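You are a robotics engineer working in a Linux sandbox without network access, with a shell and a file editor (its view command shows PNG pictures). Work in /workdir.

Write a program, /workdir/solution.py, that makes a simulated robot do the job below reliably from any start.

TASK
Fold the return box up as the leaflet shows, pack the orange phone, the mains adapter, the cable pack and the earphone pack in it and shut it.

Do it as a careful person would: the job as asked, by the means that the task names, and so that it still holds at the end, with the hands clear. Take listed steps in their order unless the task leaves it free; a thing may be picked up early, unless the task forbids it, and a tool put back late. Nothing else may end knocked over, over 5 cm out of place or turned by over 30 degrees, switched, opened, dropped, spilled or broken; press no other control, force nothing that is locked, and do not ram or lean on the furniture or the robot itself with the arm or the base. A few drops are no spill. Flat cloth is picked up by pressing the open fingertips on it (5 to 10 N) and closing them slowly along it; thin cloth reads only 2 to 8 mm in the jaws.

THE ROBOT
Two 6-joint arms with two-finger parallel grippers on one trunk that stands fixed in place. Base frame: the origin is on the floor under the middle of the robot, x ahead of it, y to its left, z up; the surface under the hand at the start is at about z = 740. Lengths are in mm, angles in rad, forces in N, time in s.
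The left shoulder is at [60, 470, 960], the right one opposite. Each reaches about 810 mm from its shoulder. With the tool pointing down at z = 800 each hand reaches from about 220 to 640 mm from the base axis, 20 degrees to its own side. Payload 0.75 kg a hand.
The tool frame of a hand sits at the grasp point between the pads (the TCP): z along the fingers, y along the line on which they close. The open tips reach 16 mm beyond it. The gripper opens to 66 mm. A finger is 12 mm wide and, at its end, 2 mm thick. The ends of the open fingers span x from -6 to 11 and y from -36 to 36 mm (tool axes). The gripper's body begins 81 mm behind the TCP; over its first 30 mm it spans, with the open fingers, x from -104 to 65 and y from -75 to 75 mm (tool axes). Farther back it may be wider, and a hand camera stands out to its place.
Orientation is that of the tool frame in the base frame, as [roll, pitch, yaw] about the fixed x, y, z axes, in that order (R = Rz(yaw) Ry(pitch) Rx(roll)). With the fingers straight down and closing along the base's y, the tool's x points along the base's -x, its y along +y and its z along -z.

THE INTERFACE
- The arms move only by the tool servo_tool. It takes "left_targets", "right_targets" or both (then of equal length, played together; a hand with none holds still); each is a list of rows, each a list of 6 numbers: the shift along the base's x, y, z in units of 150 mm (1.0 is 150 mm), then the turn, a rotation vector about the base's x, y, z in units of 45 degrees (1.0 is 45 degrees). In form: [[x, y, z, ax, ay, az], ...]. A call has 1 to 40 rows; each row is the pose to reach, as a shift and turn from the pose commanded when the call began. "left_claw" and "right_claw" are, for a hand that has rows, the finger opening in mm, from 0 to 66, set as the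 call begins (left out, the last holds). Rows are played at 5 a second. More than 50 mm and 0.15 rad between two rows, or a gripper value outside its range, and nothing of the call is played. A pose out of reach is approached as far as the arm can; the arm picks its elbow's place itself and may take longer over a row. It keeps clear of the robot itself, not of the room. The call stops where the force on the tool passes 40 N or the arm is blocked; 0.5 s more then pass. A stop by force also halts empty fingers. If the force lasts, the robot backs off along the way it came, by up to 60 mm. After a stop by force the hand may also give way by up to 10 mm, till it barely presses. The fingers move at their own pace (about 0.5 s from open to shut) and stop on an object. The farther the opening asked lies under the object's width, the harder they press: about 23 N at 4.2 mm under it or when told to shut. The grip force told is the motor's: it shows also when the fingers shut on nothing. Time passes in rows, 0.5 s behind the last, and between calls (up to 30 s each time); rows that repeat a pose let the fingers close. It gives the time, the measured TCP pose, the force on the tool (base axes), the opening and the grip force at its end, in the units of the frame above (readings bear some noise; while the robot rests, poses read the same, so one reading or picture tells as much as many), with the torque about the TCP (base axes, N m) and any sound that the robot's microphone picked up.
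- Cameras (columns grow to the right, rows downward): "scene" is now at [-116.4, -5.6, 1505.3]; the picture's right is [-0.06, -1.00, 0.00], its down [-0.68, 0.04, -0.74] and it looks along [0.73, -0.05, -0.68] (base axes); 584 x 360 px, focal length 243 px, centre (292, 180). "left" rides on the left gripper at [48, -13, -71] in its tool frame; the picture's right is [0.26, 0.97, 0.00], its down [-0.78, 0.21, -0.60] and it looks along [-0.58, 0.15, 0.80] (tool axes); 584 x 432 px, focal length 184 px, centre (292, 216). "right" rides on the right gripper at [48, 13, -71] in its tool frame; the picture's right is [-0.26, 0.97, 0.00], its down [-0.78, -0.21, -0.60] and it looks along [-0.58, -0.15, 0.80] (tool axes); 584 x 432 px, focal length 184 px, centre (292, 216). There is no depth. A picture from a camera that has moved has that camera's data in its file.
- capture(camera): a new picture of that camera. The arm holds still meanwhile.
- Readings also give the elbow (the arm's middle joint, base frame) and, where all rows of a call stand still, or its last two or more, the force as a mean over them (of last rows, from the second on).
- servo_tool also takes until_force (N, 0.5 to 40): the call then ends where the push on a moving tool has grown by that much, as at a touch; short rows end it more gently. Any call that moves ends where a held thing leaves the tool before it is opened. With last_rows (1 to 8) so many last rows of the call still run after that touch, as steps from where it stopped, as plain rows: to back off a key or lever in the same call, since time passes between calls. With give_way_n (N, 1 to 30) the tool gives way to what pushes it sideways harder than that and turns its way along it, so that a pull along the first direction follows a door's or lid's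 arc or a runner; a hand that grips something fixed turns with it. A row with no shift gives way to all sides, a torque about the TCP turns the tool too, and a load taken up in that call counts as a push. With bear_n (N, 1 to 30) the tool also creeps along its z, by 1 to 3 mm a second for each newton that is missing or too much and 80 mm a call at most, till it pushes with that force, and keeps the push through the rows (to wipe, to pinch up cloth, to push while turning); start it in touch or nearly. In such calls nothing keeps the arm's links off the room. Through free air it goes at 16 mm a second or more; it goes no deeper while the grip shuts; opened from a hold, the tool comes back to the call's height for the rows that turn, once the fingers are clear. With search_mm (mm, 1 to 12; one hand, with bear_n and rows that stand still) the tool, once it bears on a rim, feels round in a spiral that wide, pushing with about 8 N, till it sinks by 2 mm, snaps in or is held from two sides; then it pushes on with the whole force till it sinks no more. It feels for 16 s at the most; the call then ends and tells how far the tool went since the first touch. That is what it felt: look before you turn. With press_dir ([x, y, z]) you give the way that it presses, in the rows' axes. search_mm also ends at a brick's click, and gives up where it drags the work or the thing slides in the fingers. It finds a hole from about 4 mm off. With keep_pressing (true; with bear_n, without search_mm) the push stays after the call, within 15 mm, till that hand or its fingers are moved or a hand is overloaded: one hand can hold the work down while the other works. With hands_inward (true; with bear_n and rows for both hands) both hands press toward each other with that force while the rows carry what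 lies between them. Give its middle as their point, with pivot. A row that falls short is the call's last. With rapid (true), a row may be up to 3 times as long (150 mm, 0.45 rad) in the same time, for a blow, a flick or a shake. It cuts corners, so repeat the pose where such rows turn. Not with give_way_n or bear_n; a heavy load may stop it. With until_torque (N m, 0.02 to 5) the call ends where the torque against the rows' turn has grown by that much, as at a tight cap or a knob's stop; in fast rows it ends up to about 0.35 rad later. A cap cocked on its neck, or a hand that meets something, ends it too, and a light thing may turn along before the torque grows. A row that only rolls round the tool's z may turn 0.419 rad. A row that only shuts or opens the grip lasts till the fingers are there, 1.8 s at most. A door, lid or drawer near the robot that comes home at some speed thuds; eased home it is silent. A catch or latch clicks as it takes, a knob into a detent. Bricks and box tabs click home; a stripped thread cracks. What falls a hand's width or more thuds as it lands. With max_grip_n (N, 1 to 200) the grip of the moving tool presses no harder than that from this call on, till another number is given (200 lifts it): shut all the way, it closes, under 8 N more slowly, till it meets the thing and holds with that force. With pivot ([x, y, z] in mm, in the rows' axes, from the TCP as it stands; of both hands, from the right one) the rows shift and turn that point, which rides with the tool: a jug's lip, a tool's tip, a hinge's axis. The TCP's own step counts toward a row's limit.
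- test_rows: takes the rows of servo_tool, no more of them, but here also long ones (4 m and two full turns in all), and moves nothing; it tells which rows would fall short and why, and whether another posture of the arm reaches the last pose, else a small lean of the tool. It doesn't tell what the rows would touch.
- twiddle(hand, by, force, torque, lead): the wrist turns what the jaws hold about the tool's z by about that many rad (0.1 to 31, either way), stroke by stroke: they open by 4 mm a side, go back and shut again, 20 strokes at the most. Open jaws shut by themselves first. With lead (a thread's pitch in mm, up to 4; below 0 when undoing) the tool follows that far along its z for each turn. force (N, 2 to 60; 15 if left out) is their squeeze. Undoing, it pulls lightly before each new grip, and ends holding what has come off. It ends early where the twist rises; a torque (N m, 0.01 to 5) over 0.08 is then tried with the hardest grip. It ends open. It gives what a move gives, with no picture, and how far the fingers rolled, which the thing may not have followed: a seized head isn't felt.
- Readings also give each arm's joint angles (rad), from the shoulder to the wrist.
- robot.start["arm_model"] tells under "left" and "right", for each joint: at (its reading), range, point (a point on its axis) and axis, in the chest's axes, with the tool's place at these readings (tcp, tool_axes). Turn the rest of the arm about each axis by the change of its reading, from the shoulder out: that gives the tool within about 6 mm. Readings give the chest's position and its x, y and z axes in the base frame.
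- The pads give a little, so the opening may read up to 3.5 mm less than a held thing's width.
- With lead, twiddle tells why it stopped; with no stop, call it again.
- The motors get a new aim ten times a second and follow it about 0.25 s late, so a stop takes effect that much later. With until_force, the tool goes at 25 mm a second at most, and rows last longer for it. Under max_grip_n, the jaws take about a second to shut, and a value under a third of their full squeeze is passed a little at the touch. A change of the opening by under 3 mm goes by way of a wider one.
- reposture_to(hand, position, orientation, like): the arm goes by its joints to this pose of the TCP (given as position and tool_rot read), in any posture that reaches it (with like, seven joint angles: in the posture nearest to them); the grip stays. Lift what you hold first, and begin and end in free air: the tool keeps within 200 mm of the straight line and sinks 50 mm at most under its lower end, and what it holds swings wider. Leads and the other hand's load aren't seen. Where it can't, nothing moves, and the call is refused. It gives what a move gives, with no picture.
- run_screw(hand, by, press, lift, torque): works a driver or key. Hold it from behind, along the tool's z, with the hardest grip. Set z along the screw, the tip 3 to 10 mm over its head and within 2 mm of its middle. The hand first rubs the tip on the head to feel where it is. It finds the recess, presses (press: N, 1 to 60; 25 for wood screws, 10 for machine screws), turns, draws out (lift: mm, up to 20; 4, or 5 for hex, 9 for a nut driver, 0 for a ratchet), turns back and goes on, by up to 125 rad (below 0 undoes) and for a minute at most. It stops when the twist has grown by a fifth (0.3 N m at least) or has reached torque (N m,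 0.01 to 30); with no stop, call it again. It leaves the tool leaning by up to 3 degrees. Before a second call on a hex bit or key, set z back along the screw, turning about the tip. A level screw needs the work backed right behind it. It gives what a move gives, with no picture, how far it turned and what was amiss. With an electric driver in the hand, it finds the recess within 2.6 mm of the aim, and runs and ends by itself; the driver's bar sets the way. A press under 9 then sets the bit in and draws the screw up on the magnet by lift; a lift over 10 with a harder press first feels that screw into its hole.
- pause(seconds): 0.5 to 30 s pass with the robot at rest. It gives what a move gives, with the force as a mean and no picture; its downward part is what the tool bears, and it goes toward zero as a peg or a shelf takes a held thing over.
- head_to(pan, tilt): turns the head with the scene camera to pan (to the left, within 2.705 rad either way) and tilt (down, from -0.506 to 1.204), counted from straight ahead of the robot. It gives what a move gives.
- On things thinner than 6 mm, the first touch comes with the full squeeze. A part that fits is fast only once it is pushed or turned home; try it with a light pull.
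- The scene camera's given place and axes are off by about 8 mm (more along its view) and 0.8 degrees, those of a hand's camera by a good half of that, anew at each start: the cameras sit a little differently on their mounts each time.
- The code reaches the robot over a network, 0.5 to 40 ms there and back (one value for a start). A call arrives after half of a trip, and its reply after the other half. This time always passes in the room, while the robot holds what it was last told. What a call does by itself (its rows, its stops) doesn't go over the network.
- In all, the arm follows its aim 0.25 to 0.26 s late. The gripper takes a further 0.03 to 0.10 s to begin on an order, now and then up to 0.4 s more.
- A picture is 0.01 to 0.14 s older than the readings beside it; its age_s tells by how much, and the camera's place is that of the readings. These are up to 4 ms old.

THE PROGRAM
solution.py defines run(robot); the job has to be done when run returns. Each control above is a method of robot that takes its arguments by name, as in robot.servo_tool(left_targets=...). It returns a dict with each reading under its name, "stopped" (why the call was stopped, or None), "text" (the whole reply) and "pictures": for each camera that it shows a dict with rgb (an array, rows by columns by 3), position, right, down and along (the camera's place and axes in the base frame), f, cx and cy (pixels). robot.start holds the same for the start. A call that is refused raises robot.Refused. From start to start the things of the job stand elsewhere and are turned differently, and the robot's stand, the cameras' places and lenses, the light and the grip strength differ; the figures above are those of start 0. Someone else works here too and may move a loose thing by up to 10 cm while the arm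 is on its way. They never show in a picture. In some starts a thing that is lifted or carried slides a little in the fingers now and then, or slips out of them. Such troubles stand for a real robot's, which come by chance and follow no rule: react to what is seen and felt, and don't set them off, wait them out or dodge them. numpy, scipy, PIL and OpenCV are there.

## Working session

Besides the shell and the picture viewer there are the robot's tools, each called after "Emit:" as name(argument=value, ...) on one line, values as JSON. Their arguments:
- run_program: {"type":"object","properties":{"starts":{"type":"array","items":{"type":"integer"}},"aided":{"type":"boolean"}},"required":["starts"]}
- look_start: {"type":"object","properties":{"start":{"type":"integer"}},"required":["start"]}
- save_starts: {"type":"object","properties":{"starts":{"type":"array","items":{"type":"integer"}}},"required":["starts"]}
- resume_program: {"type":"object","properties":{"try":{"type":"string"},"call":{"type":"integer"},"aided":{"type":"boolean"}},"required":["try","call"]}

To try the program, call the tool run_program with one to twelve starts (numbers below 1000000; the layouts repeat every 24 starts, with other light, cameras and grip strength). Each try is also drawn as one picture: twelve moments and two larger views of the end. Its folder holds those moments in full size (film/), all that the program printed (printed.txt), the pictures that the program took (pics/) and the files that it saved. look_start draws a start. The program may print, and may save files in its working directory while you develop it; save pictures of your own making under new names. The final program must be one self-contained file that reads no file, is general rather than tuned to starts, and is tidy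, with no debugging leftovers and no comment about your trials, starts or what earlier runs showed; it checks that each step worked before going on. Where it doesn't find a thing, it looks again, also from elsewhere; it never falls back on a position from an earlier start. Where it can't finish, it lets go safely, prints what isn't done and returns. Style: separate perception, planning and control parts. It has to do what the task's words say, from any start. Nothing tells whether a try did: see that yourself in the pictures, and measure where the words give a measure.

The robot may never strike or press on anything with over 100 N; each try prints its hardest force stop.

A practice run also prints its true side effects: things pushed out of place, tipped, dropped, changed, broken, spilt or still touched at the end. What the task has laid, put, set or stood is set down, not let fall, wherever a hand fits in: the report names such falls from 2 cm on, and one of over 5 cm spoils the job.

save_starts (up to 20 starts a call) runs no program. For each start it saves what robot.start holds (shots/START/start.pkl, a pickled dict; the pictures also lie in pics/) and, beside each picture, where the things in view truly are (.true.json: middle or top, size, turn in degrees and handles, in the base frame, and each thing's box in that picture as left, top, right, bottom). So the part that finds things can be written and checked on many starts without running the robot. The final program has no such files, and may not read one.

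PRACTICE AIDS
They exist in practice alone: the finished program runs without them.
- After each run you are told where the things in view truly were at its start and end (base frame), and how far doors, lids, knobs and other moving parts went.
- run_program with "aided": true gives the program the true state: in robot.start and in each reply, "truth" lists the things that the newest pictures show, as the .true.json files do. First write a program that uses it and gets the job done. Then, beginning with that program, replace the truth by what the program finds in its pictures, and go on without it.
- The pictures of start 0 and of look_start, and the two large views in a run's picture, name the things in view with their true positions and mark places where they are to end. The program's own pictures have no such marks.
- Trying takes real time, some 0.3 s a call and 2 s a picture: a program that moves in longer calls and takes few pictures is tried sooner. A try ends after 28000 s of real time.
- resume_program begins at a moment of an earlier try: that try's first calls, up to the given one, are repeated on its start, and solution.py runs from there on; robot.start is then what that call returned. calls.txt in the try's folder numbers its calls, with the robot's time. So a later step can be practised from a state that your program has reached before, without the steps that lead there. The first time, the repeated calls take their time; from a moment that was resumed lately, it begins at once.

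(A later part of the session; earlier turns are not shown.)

```bash
cd /workdir && cat src/kin.py src/blank.py src/plan.py
```

```text
import numpy as np
from scipy.spatial.transform import Rotation

HANDS = ("left", "right")
UP = np.array([0.0, 0.0, 1.0])


class Trouble(Exception):
    """A move or a look did not go as planned."""


def unit(v):
    v = np.asarray(v, float)
    return v / np.linalg.norm(v)


def skew(v):
    return np.array([[0, -v[2], v[1]], [v[2], 0, -v[0]], [-v[1], v[0], 0]], float)


def rot(vec):
    """Rotation matrix of a rotation vector."""
    angle = float(np.sqrt(vec[0] ** 2 + vec[1] ** 2 + vec[2] ** 2))
    if angle < 1e-12:
        return np.eye(3)
    k = skew(np.asarray(vec, float) / angle)
    return np.eye(3) + np.sin(angle) * k + (1 - np.cos(angle)) * k @ k


def rotvec(matrix):
    return Rotation.from_matrix(matrix).as_rotvec()


def frame(axes=None, origin=(0, 0, 0)):
    out = np.eye(4)
    if axes is not None:
        out[:3, :3] = axes
    out[:3, 3] = origin
    return out


def inverse(pose):
    return frame(pose[:3, :3].T, -pose[:3, :3].T @ pose[:3, 3])


def apply(pose, points):
    return np.asarray(points, float) @ pose[:3, :3].T + pose[:3, 3]


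def turn_about(point, vec):
    axes = rot(vec)
    return frame(axes, np.asarray(point, float) - axes @ point)


def difference(goal, pose):
    """Shift and turn (base axes) that lead from pose to goal."""
    return np.r_[goal[:3, 3] - pose[:3, 3], rotvec(goal[:3, :3] @ pose[:3, :3].T)]


def displaced(pose, step):
    return frame(rot(step[3:]) @ pose[:3, :3], pose[:3, 3] + step[:3])


def raised(pose, height):
    return frame(pose[:3, :3], pose[:3, 3] + height * UP)


def upright(x, y, yaw, z):
    return frame(rot(UP * yaw), [x, y, z])


def heading(vector):
    return float(np.arctan2(vector[1], vector[0]))


def read_pose(reply, hand):
    axes = Rotation.from_euler("xyz", reply[hand + "_tool_rot"]).as_matrix()
    return frame(axes, reply[hand + "_position"])


class Chain:
    """Kinematics of one arm, built from the arm model that the robot tells."""

    def __init__(self, start, hand):
        model = start["arm_model"][hand]
        chest = frame(np.array(start["chest axes"]).T, start["chest position"])
        self.used = [i for i, (lo, hi) in enumerate(model["range"]) if hi > lo]
        self.zero = np.array(model["at"])[self.used]
        self.limits = np.array(model["range"])[self.used]
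        self.points = apply(chest, np.array(model["point"])[self.used])
        self.axes = np.array([unit(chest[:3, :3] @ model["axis"][i]) for i in self.used])
        tool = Rotation.from_matrix(np.array(model["tool_axes"]).T).as_matrix()
        self.tool = chest @ frame(tool, model["tcp"])

    def forward(self, q, links=None):
        """Tool pose and Jacobian (mm and rad for each rad of the joints)."""
        pose, points, axes = np.eye(4), [], []
        for point, axis, angle in zip(self.points, self.axes, q - self.zero):
            points.append(apply(pose, point))
            axes.append(pose[:3, :3] @ axis)
            pose = pose @ turn_about(point, axis * angle)
        pose = pose @ self.tool
        points, axes = np.array(points), np.array(axes)
        if links is not None:
            links.extend([points, axes])
        return pose, np.vstack([np.cross(axes, pose[:3, 3] - points).T, axes.T])

    def solve(self, goal, q):
        """Joint angles for a tool pose, near q, and what is left of the error in mm."""
        q = np.array(q, float)
        scale = np.array([1, 1, 1, 200, 200, 200.0])
        for _ in range(40):
            pose, jac = self.forward(q)
            error = difference(goal, pose) * scale
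            if np.linalg.norm(error) < 0.02:
                break
            jac = jac * scale[:, None]
            step = np.linalg.solve(jac.T @ jac + 20 * np.eye(6), jac.T @ error)
            step *= min(1.0, 0.4 / np.abs(step).max())
            q = np.clip(q + step, self.limits[:, 0], self.limits[:, 1])
        return q, float(np.linalg.norm(error))

    def spare_reach(self, pose):
        """By how many mm the arm is short of being stretched at this tool pose."""
        shoulder, elbow, wrist = self.points[[1, 2, 4]]
        length = np.linalg.norm(elbow - shoulder) + np.linalg.norm(wrist - elbow)
        return length - np.linalg.norm(apply(pose @ inverse(self.tool), wrist) - shoulder)

    def wrist_bend(self, pose):
        """The angle between forearm and tool at this pose; near zero the wrist would spin."""
        shoulder, elbow, wrist = self.points[[1, 2, 4]]
        upper, fore = np.linalg.norm(elbow - shoulder), np.linalg.norm(wrist - elbow)
        span = apply(pose @ inverse(self.tool), wrist) - shoulder
        length = np.linalg.norm(span)
        dip = np.arccos(np.clip((fore ** 2 + length ** 2 - upper ** 2) / (2 * fore * length), -1, 1))
        forearm = rot(unit(np.cross(UP, span)) * dip) @ span / length
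        return float(np.arccos(np.clip(forearm @ pose[:3, 2], -1, 1)))


def block(x, y, z):
    return np.array(np.meshgrid(x, y, z)).reshape(3, -1).T.astype(float)


def hand_parts(opening):
    """Convex parts of a hand in tool axes: the two fingers, the rails, the mount, the camera, the motor."""
    half = opening / 2
    finger = np.vstack([block((-1, 9), (half, half + 2), 16), block((-23, 19), (half + 4, half + 23), -40),
                        block((-32, 30), (half + 6, half + 29), -62), block((-32, 30), (half, half + 29), -81)])
    return [finger, finger * [1, -1, 1], block((-40, 25), (-75, 75), (-111, -81)),
            block((-104, -40), (-30, 30), (-155, -100)), block((25, 66), (-35, 35), (-108, -72)),
            block((-30, 30), (-35, 35), (-200, -111))]
from kin import *

TABLE_Z = 740.0
HALF_CARD = 1.5
CREASE_RATE = 1.85      # N mm for each rad and each mm of crease
CREASE_KEEPS = 0.62     # the part of a held fold that stays
CREASE_PLAY = 15.0      # degrees that a crease bends without taking a set
EX, EY = np.eye(3)[:2]
SIDES = {"near": 1, "far": -1}
ITEMS = {"orange phone": (108.0, 46.0, 16.0), "mains adapter": (50.0, 38.0, 22.0),
         "cable pack": (70.0, 46.0, 20.0), "earphone pack": (62.0, 44.0, 19.0)}


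class Panel:
    """One panel of the blank, in the flat blank's frame: x to the near side, y to the lid."""

    def __init__(self, parent, hinge, outward, outline):
        self.parent = parent
        self.hinge = np.array([*hinge, 0.0])
        self.outward = np.array([*outward, 0.0])
        self.axis = np.cross(self.outward, UP)
        self.outline = np.array(outline, float)
        corners = np.c_[self.outline, np.zeros(len(outline))] - self.hinge
        self.length = float((corners @ self.outward).max())
        self.width = float(np.ptp(corners @ self.axis))


def both_halves(half):
    return half + [(-x, y) for x, y in reversed(half)]


def cut_blank():
    panels = {
        "base": Panel(None, (0, 0), (0, 1), both_halves([(99, -74), (99, 74)])),
        "front wall": Panel("base", (0, -74), (0, -1), both_halves([(100.5, -123), (100.5, -74)])),
        "wall top": Panel("front wall", (0, -123), (0, -1), both_halves([(96.5, -130), (96.5, -123)])),
        "inner wall": Panel("wall top", (0, -130), (0, -1), both_halves([(94, -176.3), (96.5, -130)])),
        "back wall": Panel("base", (0, 74), (0, 1), both_halves([(99, 74), (99, 123)])),
        "lid": Panel("back wall", (0, 123), (0, 1), both_halves([(94.5, 123), (94.5, 261)])),
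        "flap": Panel("lid", (0, 261), (0, 1), both_halves([(89.5, 261), (78.5, 301)])),
    }
    parts = {
        "side": ("base", (99, 0), (1, 0), [(99, -70.75), (148.6, -70.75), (148.6, 70.75), (99, 70.75)]),
        "front ear": ("side", (124, -70.75), (0, -1),
                      [(102.3, -129.7), (136.5, -129.7), (147, -109), (147, -70.75), (102.3, -70.75)]),
        "back ear": ("side", (124, 70.75), (0, 1),
                     [(102.3, 70.75), (147, 70.75), (147, 107.5), (136.5, 126.7), (102.3, 126.7)]),
        "wing": ("lid", (94.5, 192), (1, 0), [(94.5, 129.5), (103, 132), (111, 137.5), (118, 145), (124, 153.5),
                                              (136, 174), (136, 238.5), (94.5, 254)]),
    }
    for side, sign in SIDES.items():
        for name, (parent, hinge, outward, outline) in parts.items():
            flip = np.array([sign, 1])
            parent = f"{side} side" if parent == "side" else parent
            panels[f"{side} {name}"] = Panel(parent, flip * hinge, flip * outward, (flip * np.array(outline))[::sign])
    return panels


PANELS = cut_blank()
FRONT = ["front wall", "wall top", "inner wall"]
CREASES = [name for name, panel in PANELS.items() if panel.parent]
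TABS = (36.0, 73.0)     # the span in x of the inner wall's tabs


def carried_by(name):
    """The panel and all that hang on it."""
    return [name] + [n for child, panel in PANELS.items() if panel.parent == name for n in carried_by(child)]


def folded(angles):
    """For each panel, the frame that takes its flat points to where the angles (degrees) put them."""
    frames = {"base": np.eye(4)}
    for name, panel in PANELS.items():
        if panel.parent:
            turn = panel.axis * np.radians(angles.get(name, 0.0))
            frames[name] = frames[panel.parent] @ turn_about(panel.hinge, turn)
    return frames


def box_corners(place, angles, name):
    outline = PANELS[name].outline
    return apply(place @ folded(angles)[name], np.c_[outline, np.zeros(len(outline))])


def item_corners(name, pose, margin=0.0):
    """An item's frame lies under its middle, with x along its length."""
    length, width, height = np.add(ITEMS[name], [2 * margin, 2 * margin, 0])
    return apply(pose, block((-length / 2, length / 2), (-width / 2, width / 2), (0, height)))


def rest_after(angle):
    """Where a crease comes to rest after it was held at this angle."""
    return CREASE_KEEPS * max(angle - CREASE_PLAY + 4, 0.0)


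def crease_torque(name, angle, rest):
    """N mm that it takes to bring a crease to this angle."""
    bend = np.clip(angle - rest, 0, CREASE_PLAY)
    return CREASE_RATE * PANELS[name].width * np.radians(bend)
from blank import *

SHOULDERS = {"left": np.array([60.0, 470.0, 960.0]), "right": np.array([60.0, -470.0, 960.0])}
TIP_Z, TIP_X, TIP_HALF_WIDTH = 16.0, 4.0, 5.0
PAD_SPLAY = 4.5
WIDE = 66.0
RAMP = 7.0


class Stance:
    """A fingertip's place, the hand's lean and its push, all in the blank's frame.

    lean gives the degrees by which the hand leans toward x and toward y; the fingers close at right
    angles to across. With finger, tip is the pad's end of the finger that lies in that direction.
    The camera lies on the shoulder's side, or toward across if the stance is fixed.
    """

    def __init__(self, tip, lean, across, finger=None, opening=0.0, push=(0, 0, 0), lowest=False, fixed=False):
        self.tip, self.lean, self.across = np.array(tip, float), np.array(lean, float), np.array(across, float)
        self.finger, self.opening, self.push, self.lowest = finger, opening, np.array(push, float), lowest
        self.fixed = fixed

    def but(self, shift=(0, 0, 0), **changes):
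        other = Stance(**{**vars(self), **changes})
        other.tip = other.tip + shift
        return other

    def pose(self, place, hand):
        """The tool's pose in the base frame, with the blank's frame at place, and the tip in tool axes."""
        axes, tip = place[:3, :3], apply(place, self.tip)
        z = -unit(axes @ np.r_[np.tan(np.radians(self.lean)), 1.0])
        y = unit(np.cross(z, axes @ self.across))
        if not self.fixed and (axes @ self.across)[:2] @ (SHOULDERS[hand] - tip)[:2] < 0:
            y = -y
        x = np.cross(y, z)
        point = np.array([TIP_X, 0.0, TIP_Z])
        if self.lowest:
            point[0] -= TIP_HALF_WIDTH * np.sign(x[2])
        if self.finger is not None:
            point[1] = self.opening / 2 * np.sign(y @ axes @ self.finger)
        tool = np.c_[x, y, z]
        return frame(tool, tip - tool @ point), point


def lean_of(outward, ramp, along):
    """Lean of a hand that tips outward by ramp and, about its closing line, by the vector along."""
    return outward[:2] * ramp + np.degrees(np.arctan(np.tan(np.radians(along)) / np.cos(np.radians(ramp))))


def hold_stance(x, y, lean, press=0.0):
    """Both open fingertips on a flat panel."""
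    return Stance((x, y, HALF_CARD), lean, EY, opening=WIDE, push=-press * UP, lowest=True)


def blend(keys, step):
    """Crease angles that lead through the given sets of angles in steps of about so many degrees."""
    keys = [np.array(k, float) for k in keys]
    rows = [keys[0]]
    for first, last in zip(keys, keys[1:]):
        count = int(np.abs(last - first).sum() / step) + 1
        rows += [first + (last - first) * (k + 1) / count for k in range(count)]
    return rows


class Edge:
    """The free edge at the end of a run of panels whose parent lies flat, worked with the outer finger's pad."""

    def __init__(self, names, shift, along, opening=WIDE):
        self.names, self.along, self.opening = list(names), np.array(along, float), opening
        self.panel = PANELS[self.names[-1]]
        self.outward = self.panel.outward
        self.end = self.panel.hinge + shift + self.panel.length * self.outward - HALF_CARD * UP

    def radial(self, angle):
        return np.cos(np.radians(angle)) * self.outward + np.sin(np.radians(angle)) * UP

    def corner(self, angles):
        """The edge's outer corner."""
        return apply(folded(dict(zip(self.names, angles)))[self.names[-1]], self.end)

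    def stance(self, angles, margin=0.0, gap=0.0, push=(0, 0, 0), ramp=RAMP, opening=WIDE):
        """The pad lies gap outside the edge, with its tip margin past it."""
        tip = self.corner(angles) + gap * self.outward - margin * self.radial(max(sum(angles), 90 - ramp - PAD_SPLAY))
        tip[2] = max(tip[2], -HALF_CARD)
        return Stance(tip, lean_of(self.outward, ramp, self.along), self.panel.axis, self.outward, opening, push, True)

    def prise(self, rest, top, squeeze, opening):
        """Raise the edge by the pad's hold on it."""
        return [self.stance(a, 0, 0, -self.outward * squeeze, RAMP, opening)
                for a in blend([rest, top], 2.0)[1:]]

    def bending_force(self, angles, rest, margin):
        """The push at the edge that bends the crease which gives way first."""
        lengths = np.cumsum([PANELS[n].length for n in self.names][::-1])[::-1] - margin
        forces = [crease_torque(n, a, r) / length for n, a, r, length in zip(self.names, angles, rest, lengths)]
        return forces[0] if angles[0] < 85 else forces[-1]

    def sweep(self, keys, ramp=RAMP):
        """Push an edge that stands off the table on through the given sets of angles."""
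        margin, stances = min(10.0, self.corner(keys[0])[2] + HALF_CARD), []
        for angles in blend(keys, 6.0):
            slope = sum(angles)
            push = self.radial(slope + 90) * (self.bending_force(angles, keys[0], margin * (slope > 85)) + np.interp(slope, [125, 150], [0, 3]))
            push -= self.radial(slope) * np.interp(slope, [35, 70], [4.0, 0.0])
            lean = np.interp(slope, [30, 90], [RAMP, ramp])
            stances.append(self.stance(angles, margin, 0, push, lean, self.opening if slope > 45 else WIDE))
        return stances


def plough(edge, start, radius, top, ramp=35.0, force=4.0):
    """The outer fingertip slides in under a raised edge and lifts it on an arc about the first crease."""
    hinge = PANELS[edge.names[0]].hinge - HALF_CARD * UP + (edge.end @ edge.panel.axis) * edge.panel.axis
    lean = lean_of(edge.outward, ramp, edge.along)
    way = [(r, 0.0, -2 * edge.outward) for r in np.arange(start, radius, -4.0)]
    way += [(radius, a, edge.radial(a + 90) * force) for a in np.r_[np.arange(0, top - 2, 6.0), top]]
    return [Stance(hinge + r * edge.radial(a), lean, edge.panel.axis, edge.outward, WIDE, push, True) for r, a, push in way]


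def ear_swing(name, side_angle, rest, top, height=22.0, radius=46.0):
    """Shut fingers swing an ear in about its upright crease."""
    panel = PANELS[name]
    sign, end = np.sign(panel.hinge[:2])
    spot = np.array([sign * (99 + height), panel.hinge[1], 0.0]) + panel.outward * radius
    rows, lean = [], 35.0 if end > 0 else 20.0
    for angle in np.r_[np.arange(min(rest, 75) - 16, top - 3, 9.0), top]:
        place = folded({panel.parent: side_angle, name: angle})[name]
        rows.append(Stance(apply(place, spot) - place[:3, 2] * np.interp(angle, [0, 90], [14, 7]), (0, end * lean), EY))
    return rows


def side_push(side):
    """Shut fingers push a side wall upright from outside."""
    sign = SIDES[side]
    return [Stance((sign * x, -35, 38), (0, -25), EY) for x in (128, 120, 112, 106, 102, 100)]


def roll_over(rest):
    """The inner fingertip rolls the inner wall over the ears; the outer finger comes to back the front wall."""
    _, top, inner = rest
    stances = []
    for angles in blend([rest, (88, min(top + 14, 90), inner + 4), (89, 92, min(inner + 8, 50)), (89, 95, 55)], 7.0):
        place, slope = folded(dict(zip(FRONT, angles)))["inner wall"], sum(angles) - 180
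        tip = apply(place, [0, -162, -HALF_CARD]) - np.interp(slope, [-45, 0], [2, 0]) * EY
        lean = np.interp(slope, [0, 60], [26, 2])
        opening = 52.0 if slope < 0 else 4 * np.ceil((tip[1] + 77) / np.cos(np.radians(lean)) / 4)
        stances.append(Stance(tip, (0, -lean), EX, EY, opening, 2.5 * place[:3, 2] * (len(stances) > 0)))
    return stances


def reach_behind():
    """The inner fingertip slides down the inner wall to the base, just beyond the wall's lower edge."""
    return [Stance((0, y, z), (0, 3), EX, EY, 32.0) for y, z in ((-48, 17), (-47, 12), (-46, 7), (-46, 3))]


def pinch_wall():
    """The outer finger stays on the front wall while the inner one draws the tabs over the base."""
    return [Stance((0, -76, 3), (0, 3), EX, -EY, opening) for opening in (26.0, 22.0, 18.0, 14.0, 10.0)]


def wall_grip(opening=34.0):
    """The fingers astride the finished front wall, which serves as a handle."""
    return Stance((0, -70.5, 24), (5, 0), EX, opening=opening, fixed=True)


def lid_point(back, lid, x, along, depth=-HALF_CARD):
    """A point so far along the lid from its hinge, and so deep under its middle plane."""
    return apply(folded({"back wall": back, "lid": lid})["lid"], [x, 123 + along, depth])


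def on_flap(back, flap, opening, pull=0.0):
    """The fingers astride the flap; a pull keeps the lid in line with the back wall."""
    place = folded({"back wall": back, "flap": flap})["flap"]
    tip = apply(place, [0, 276, 0]) + pull * rot([np.radians(back), 0, 0])[:, 1]
    return Stance(tip, (8, 90 - back - flap), EX, opening=opening)


def push_lid(keys, x=0.0, along=122.0, lean=44.0):
    """Shut fingers push the lid's back through the given angles of the back wall and the lid."""
    return [Stance(lid_point(b, l, x, along, -5.0), (0, lean), EY) for b, l in blend(keys, 7.0)]


def backstop(end):
    """Both fingertips stand against the front wall (-1) or the back wall (1) from outside."""
    return Stance((0, end * 81, 28), (0, end * 38), EY, opening=WIDE)


def astride_corner(lid, flap, gap=0.0, on_lid=24.0, on_flap=23.0, push=0.0):
    """One fingertip lies on the lid and one on the flap, on either side of their crease."""
    frames = folded({"back wall": 89, "lid": lid, "flap": flap})
    inner = apply(frames["lid"], [0, 261 - on_lid, -HALF_CARD - gap])
    outer = apply(frames["flap"], [0, 261 + on_flap, -HALF_CARD - gap])
    span = inner - outer
    return Stance(outer, (0, -np.degrees(np.arctan2(span[2], span[1]))), EX, -EY, np.linalg.norm(span), (0, push, -push))
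```

```bash
cd /workdir && cat src/ctl.py src/hands.py
```

```text
import re
from kin import *

ROW_UNITS = np.array([150.0] * 3 + [np.pi / 4] * 3)
STIFFNESS = np.array([140.0, 380.0, 320.0, 20.0, 55.0, 15.0])


class Arm:
    """One soft arm: what it reads, what it was told, and how far it trails."""

    def __init__(self, start, hand):
        self.hand = hand
        self.chain = Chain(start, hand)
        self.offsets = np.zeros(6)
        self.q = self.chain.zero.copy()
        self.read(start)
        self.slip = np.zeros(6)
        self.contact = np.array([4.0, 0.0, 16.0])
        self.trail = np.r_[np.zeros(6), np.ones(6), 2.9, 1.5, 10.0, 10.0]
        self.doubt = np.diag(np.r_[[4.0] * 3, [0.01] * 3, [0.5, 0.2, 0.3, 0.6, 0.6, 0.6], 0.8, 1.5, 15, 15] ** 2)
        self.told = self.command(self.q, self.slip)
        self.goal = self.pose()
        self.push = np.zeros(3)
        self.free = True

    def read(self, reply):
        h = self.hand
        self.q, _ = self.chain.solve(read_pose(reply, h), np.array(reply[h + "_joint angles"])[self.chain.used])
        self.opening = reply[h + "_gripper_width"]
        self.force = np.array(reply[h + "_contact_force"])
        self.grip = reply[h + "_finger_force"]

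    def pose(self):
        """Best estimate of where the tool truly is."""
        return self.chain.forward(self.q + self.offsets)[0]

    def recalibrate(self, offsets):
        """Take new joint errors without moving the arm."""
        q = self.chain.solve(self.goal, self.q + self.offsets)[0] - self.offsets
        self.offsets = offsets.copy()
        self.goal = self.chain.forward(q + offsets)[0]

    def shapes(self):
        """The hand's and the arm's convex parts in the base frame."""
        links = []
        tool, _ = self.chain.forward(self.q + self.offsets, links)
        joints, cube = [*links[0][[1, 2, 4]], apply(tool, [0, 0, -160])], block((-32, 32), (-32, 32), (-32, 32))
        return ([apply(tool, part) for part in hand_parts(self.opening)]
                + [np.vstack([a + cube, b + cube]) for a, b in zip(joints, joints[1:])])

    def compliance(self):
        """How far the tool gives way, in mm for each newton."""
        jac = self.chain.forward(self.q)[1][:3]
        return jac @ np.diag(1e-3 / STIFFNESS) @ jac.T

    def weight_torques(self, q):
        links = []
        tool, jac = self.chain.forward(q, links)
        points, axes = links
        masses = ((0.8, (points[1] + points[2]) / 2, 1), (0.7, (points[2] + points[4]) / 2, 3),
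                  (0.2, points[4], 4), (0.75, apply(tool, [-5, 0, -110]), 5))
        torques = np.zeros(6)
        for mass, centre, last in masses:
            torques[:last + 1] -= 9.81e-3 * mass * np.cross(axes, centre - points)[:last + 1, 2]
        return torques, tool, jac

    def lead_terms(self, q, slip):
        """How the command must lead the joints at q, as a linear map of the trail figures."""
        torques, tool, jac = self.weight_torques(q)
        friction = np.array([3, 6, 3, 4, 5, 4]) + np.array([0, 2, 1.7, 0, 0, 0]) * np.abs(torques)
        joints = np.c_[np.diag(friction * slip), -np.diag(torques)[:, 1:5]] * 1e-3
        return joints, tool, jac

    def command(self, q, slip, push=np.zeros(3)):
        """The pose to tell so that the joints come to q and the tool presses with push."""
        joints, tool, jac = self.lead_terms(q, slip)
        wrench = np.r_[push, np.cross(tool[:3, :3] @ self.contact, push)]
        lead = joints @ self.trail[6:] + jac.T @ wrench * 1e-3 / STIFFNESS
        return displaced(self.chain.forward(q + lead)[0], self.trail[:6])

    def learn(self, moved):
        """Refine the trail figures from a move that ended in free air."""
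        joints, _, jac = self.lead_terms(self.q, self.slip)
        terms = np.c_[np.eye(6), jac @ joints]
        error = difference(self.told, self.command(self.q, self.slip))
        band = np.array([3, 16, 9, 4, 5, 4]) * 1e-3
        loose = np.where(np.abs(moved) > 0.02, 0.15, 1.0) * band
        noise = jac @ np.diag(loose ** 2) @ jac.T + np.diag(np.r_[[0.5] * 3, [0.004] * 3] ** 2)
        self.doubt[:6, :6] += np.diag(np.r_[[0.4] * 3, [0.001] * 3] ** 2)
        gain = self.doubt @ terms.T @ np.linalg.inv(terms @ self.doubt @ terms.T + noise)
        self.trail += gain @ error
        self.doubt -= gain @ terms @ self.doubt

    def settle(self):
        """Take the place where the tool rests as its goal."""
        self.goal = frame(self.goal[:3, :3], self.pose()[:3, 3])

    def lose_track(self):
        """After a stop the arm is told to stay where it is."""
        self.slip = np.zeros(6)
        self.told = self.command(self.q, self.slip)
        self.doubt[:6, :6] += np.diag(np.r_[[3.0] * 3, [0.01] * 3] ** 2)
        self.goal, self.push, self.free = self.pose(), np.zeros(3), False


def line(start, goal, speed=30.0):
    """Poses from start to goal, one for each row, speed in mm a row."""
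    step = difference(goal, start)
    count = int(max(np.linalg.norm(step[:3]) / speed, np.linalg.norm(step[3:]) / min(0.11, speed / 100))) + 1
    return [displaced(start, step * (i + 1) / count) for i in range(count)]


class Arms:
    """Plays paths of true tool poses on both arms."""

    def __init__(self, robot):
        self.robot = robot
        self.arm = {h: Arm(robot.start, h) for h in HANDS}
        self.carrying, self.heard = False, ""

    def __getitem__(self, hand):
        return self.arm[hand]

    def follow(self, paths, claws=None, push=None, touch=(), rest=1, **extras):
        """Play the paths together. Hands in touch, or with a push, end against something."""
        push = push or {}
        count = max([len(p) for p in paths.values()] + [1]) + rest
        commands, moved = {}, {}
        for hand in paths:
            arm = self.arm[hand]
            path = list(paths[hand]) or [arm.goal]
            path += [path[-1]] * (count - len(path))
            pushes = np.atleast_2d(np.array(push.get(hand, np.zeros(3)), float))
            q, slip, commands[hand] = arm.q.copy(), arm.slip.copy(), []
            if not arm.free:
                q = arm.chain.solve(arm.goal, q + arm.offsets)[0] - arm.offsets
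            marks = q.copy()
            for i, pose in enumerate(path):
                solved, miss = arm.chain.solve(pose, q + arm.offsets)
                if miss > 1.0:
                    raise Trouble(f"the {hand} hand cannot reach {pose[:3, 3].round()}")
                change = solved - arm.offsets - q
                marks = np.where(change * slip < 0, q, marks)
                slip = np.clip(slip + change / 0.002, -1, 1)
                q = q + change
                wanted = pushes[min(i, len(pushes) - 1)]
                force = wanted if i else (arm.push + wanted) / 2 if count > 1 else wanted
                commands[hand].append(arm.command(q, slip, force))
            moved[hand] = (q - marks, slip, path[-1], wanted)
        self.play(commands, claws or {}, extras)
        for hand, (travel, slip, goal, wanted) in moved.items():
            arm = self.arm[hand]
            arm.slip, arm.goal, arm.push = slip, goal, wanted
            arm.free = hand not in touch and not wanted.any()
            if arm.free:
                arm.learn(travel)

    def take(self, reply):
        for arm in self.arm.values():
            arm.read(reply)
        self.heard += str(reply.get("heard") or "")

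    def wait(self, seconds):
        self.take(self.robot.pause(seconds=seconds))

    def play(self, commands, claws, extras):
        """Send the commanded poses. A stop that only tells of card leaving the fingers is played through."""
        for hand in commands:
            commands[hand] = [self.arm[hand].told] + commands[hand]
        dense = {hand: [] for hand in commands}
        for i in range(1, len(next(iter(commands.values())))):
            steps = {h: difference(c[i], c[i - 1]) for h, c in commands.items()}
            parts = int(max(max(np.linalg.norm(s[:3]) / 49, np.linalg.norm(s[3:]) / 0.147) for s in steps.values())) + 1
            for hand, step in steps.items():
                dense[hand] += [displaced(commands[hand][i - 1], step * (k + 1) / parts) for k in range(parts)]
        first = 0
        while first < len(next(iter(dense.values()))):
            call, count = dict(extras), 40
            for hand, poses in dense.items():
                turns = [np.linalg.norm(difference(p, self.arm[hand].told)[3:]) for p in poses[first:first + 40]]
                count = min([count] + [i for i, turn in enumerate(turns) if turn > 2.6])
            for hand, poses in dense.items():
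                arm, chunk = self.arm[hand], poses[first:first + count]
                call[hand + "_targets"] = [(difference(p, arm.told) / ROW_UNITS).tolist() for p in chunk]
                arm.told = chunk[-1]
                if hand in claws and first == 0:
                    call[hand + "_claw"] = float(claws[hand])
            reply = self.robot.servo_tool(**call)
            self.take(reply)
            stopped = reply["stopped"]
            if stopped:
                for hand in dense:
                    self.arm[hand].lose_track()
                if "left the tool" in stopped and not self.carrying:
                    row = re.search(r"in row (\d+)", stopped)
                    first += int(row.group(1)) - 1 if row else 0
                    return self.play({h: poses[min(first, len(poses) - 1):] for h, poses in dense.items()}, claws, extras)
                raise Trouble(stopped)
            first += count

    def nudge(self, hand, shifts, claw=None, **extras):
        """Shift the commanded pose as it stands, so that a press on something lasts."""
        arm = self.arm[hand]
        rows = [displaced(arm.told, np.r_[shift, 0, 0, 0][:6]) for shift in shifts]
        self.play({hand: rows}, {} if claw is None else {hand: claw}, extras)
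        arm.free = False

    def go(self, goals, speed=30.0, **options):
        self.follow({h: line(self.arm[h].goal, g, speed) for h, g in goals.items()}, **options)

    def touch_down(self, hands, depth=25.0):
        """Lower the hands in short steps until each rests on something; tell which do."""
        first = {h: self.arm[h].goal[2, 3] for h in hands}
        steps = {h: float(np.clip(3.5 / np.linalg.inv(self.arm[h].compliance())[2, 2], 1.2, 3.0)) for h in hands}
        moving, landed, lags = list(hands), [], {h: [] for h in hands}
        while moving:
            self.follow({h: [raised(self.arm[h].goal, -steps[h])] for h in moving},
                        touch=moving, rest=0)
            for hand in list(moving):
                arm = self.arm[hand]
                lags[hand].append((arm.pose()[2, 3] - arm.goal[2, 3], arm.force[2]))
                lag, force = np.array(lags[hand]).T
                if len(lag) > 2 and lag[-1] - lag[-3] > 1.4 * steps[hand] and force[-1] > 9.5:
                    landed.append(hand)
                if hand in landed or first[hand] - arm.goal[2, 3] > depth:
                    moving.remove(hand)
        for hand in landed:
            self.arm[hand].settle()
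        return landed
from ctl import *
from layout import *


class Hands:
    """Plays stances, given in the box's frame, on the two arms."""

    def __init__(self, arms, eyes):
        self.arms, self.eyes, self.box = arms, eyes, eyes.box
        self.level = {hand: 0.0 for hand in HANDS}
        self.stance = {}
        self.holder, self.press = None, np.zeros(3)

    def pose(self, hand, stance, place=None):
        arm = self.arms[hand]
        pose, arm.contact = stance.pose(self.box.place if place is None else place, hand)
        return within_reach(arm.chain, raised(pose, self.level[hand]), arm.contact)

    def tip(self, hand):
        """Where the working fingertip is, in the box's frame."""
        arm = self.arms[hand]
        point = np.array([arm.contact[0], np.sign(arm.contact[1]) * arm.opening / 2, arm.contact[2]])
        return apply(inverse(self.box.place) @ arm.pose(), point) - self.level[hand] * UP

    def look(self, hand, shift=3.0):
        if self.eyes.look(hand, shift) is False:
            raise Trouble("the box is not where it was")

    def nudge(self, hand, shifts, claw=None, **options):
        self.arms.nudge(hand, np.array(shifts, float) @ self.box.place[:3, :3].T, claw, **options)

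    def set_fingers(self, hand, opening, rows=3, **options):
        self.nudge(hand, np.zeros((rows, 3)), opening, **options)
        self.stance[hand] = self.stance[hand].but(opening=opening)

    def play(self, stances, rest=1, touch=()):
        """One row for each stance. A hand that holds the blank leans against the other's push."""
        stances = dict(stances)
        if self.holder and self.holder not in stances:
            (rows,), hold = stances.values(), self.stance[self.holder]
            stances[self.holder] = [hold.but(push=self.press - 0.7 * s.push * [1, 1, 0]) for s in rows]
        count = max(len(row) for row in stances.values())
        cuts = [i for i in range(1, count) if any(row[i].opening != row[i - 1].opening for row in stances.values())]
        for first, end in zip([0] + cuts, cuts + [count]):
            part = {h: row[first:end] for h, row in stances.items()}
            paths = {h: [] if h == self.holder else [self.pose(h, s) for s in row] for h, row in part.items()}
            push = {h: [self.box.place[:3, :3] @ s.push for s in row] for h, row in part.items()}
            claws = {h: row[0].opening for h, row in part.items() if row[0].opening != self.stance[h].opening}
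            self.stance.update({h: row[-1] for h, row in part.items()})
            self.arms.follow(paths, claws, push, touch, rest if end == count else 0)

    def work(self, hand, stances, group=4):
        """Play stances in touch with the card, with a short halt after every few."""
        for first in range(0, len(stances), group):
            self.play({hand: stances[first:first + group]}, rest=0, touch=[hand])

    def guide(self, hand, stances, press=14.0, shove=10.0):
        """Play row by row, and lean against whatever keeps the fingertip off its path."""
        arm, axes, extra = self.arms[hand], self.box.place[:3, :3], np.zeros(3)
        for stance in stances:
            self.play({hand: [stance.but(push=stance.push + axes.T @ extra)]}, rest=0, touch=[hand])
            error = apply(arm.goal, arm.contact) - apply(arm.pose(), arm.contact)
            stiffness = np.linalg.inv(arm.compliance())
            if (extra + 0.6 * stiffness @ error)[2] < -press:
                error[2] = 0.0
            extra = np.clip(extra + 0.6 * stiffness @ error, [-shove, -shove, -press], [shove, shove, 4.0])

    def go(self, stances, speed=30.0, **options):
        self.stance.update(stances)
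        self.arms.go({h: self.pose(h, s) for h, s in stances.items()}, speed, **options)

    def ease(self):
        """The holding hand lets up by degrees, so that it does not drag the blank."""
        arm, self.holder = self.arms[self.holder], None
        arm.settle()
        self.arms.follow({arm.hand: []}, push={arm.hand: [arm.push * part for part in (0.8, 0.6, 0.45, 0.3, 0.15, 0)]},
                         touch=[arm.hand], rest=5)

    def rise(self, hands, height):
        """Raise the hands till their lowest fingertips are at least that far over the table."""
        if self.holder in hands:
            self.ease()
        lows = {h: apply(self.arms[h].goal, block(TIP_X, (-WIDE / 2, WIDE / 2), TIP_Z))[:, 2].min() for h in hands}
        goals = {h: within_reach(self.arms[h].chain, raised(self.arms[h].goal, TABLE_Z + height - low))
                 for h, low in lows.items() if low < TABLE_Z + height - 1}
        if goals:
            self.arms.go(goals, 20.0)

    def travel(self, stances, height=85.0, speed=12.0):
        """Up, across and down again to the stances, without their push."""
        self.rise(stances, height)
        overs = {h: self.pose(h, s.but(max(0.0, height - s.tip[2]) * UP)) for h, s in stances.items()}
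        self.arms.go(overs, claws={h: s.opening for h, s in stances.items()})
        self.stance.update(stances)
        if any(s.tip[2] < height for s in stances.values()):
            self.go(stances, speed)

    def approach(self, hand, stance, over, height=85.0):
        """Go to so many mm over a stance and look at the box from there."""
        self.travel({hand: stance.but(over * UP)}, height)
        self.look(hand)

    def land(self, stances, depth=16.0):
        """From just above, bring the fingertips down on what lies at the stances."""
        self.go({h: s.but(7 * UP) for h, s in stances.items()}, 6.0)
        for hand in self.arms.touch_down(list(stances), depth):
            error = self.arms[hand].pose()[2, 3] - self.pose(hand, stances[hand])[2, 3]
            if error + self.level[hand] > 9:
                raise Trouble("a finger came down on something")
            self.level[hand] = float(np.clip(self.level[hand] + error, -4, 4))

    def hold(self, hand, stance, press=23.0):
        """Press the blank down with one hand; the push stays till that hand is moved."""
        self.travel({hand: stance.but(22 * UP)})
        self.land({hand: stance})
        arm, push = self.arms[hand], 0.8 * press
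        for _ in range(4):
            self.arms.follow({hand: []}, push={hand: -push * UP}, rest=2)
            lack = press - arm.force[2]
            if abs(lack) < 2.5:
                break
            push = min(push + 1.2 * lack, 2 * press)
        self.holder, self.press, self.stance[hand] = hand, arm.push, stance
        self.box.loosen(4.0)

    def park(self):
        """Take both hands out of the scene camera's way."""
        if self.holder:
            self.rise([h for h in HANDS if h != self.holder], 100.0)
        self.rise(HANDS, 100.0)
        self.arms.go(PARKING, 45.0, claws={hand: WIDE for hand in HANDS}, max_grip_n=200)
        self.level = {hand: 0.0 for hand in HANDS}

    def withdraw(self):
        """After trouble: let go, draw both hands back along their fingers and park them."""
        self.holder, self.arms.carrying = None, False
        for _ in range(4):
            try:
                for arm in self.arms.arm.values():
                    arm.settle()
                    claws = {arm.hand: min(arm.opening + 10, WIDE)} if arm.grip > 3 and arm.opening > 1.5 else {}
                    self.arms.follow({arm.hand: []}, claws, touch=[arm.hand], rest=2, max_grip_n=200)
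                    if arm.goal[2, 3] < TABLE_Z + 150:
                        self.arms.go({arm.hand: arm.goal @ frame(None, (0, 0, -45))}, 10.0)
                return self.park()
            except Trouble as trouble:
                print("While drawing back:", trouble)
```

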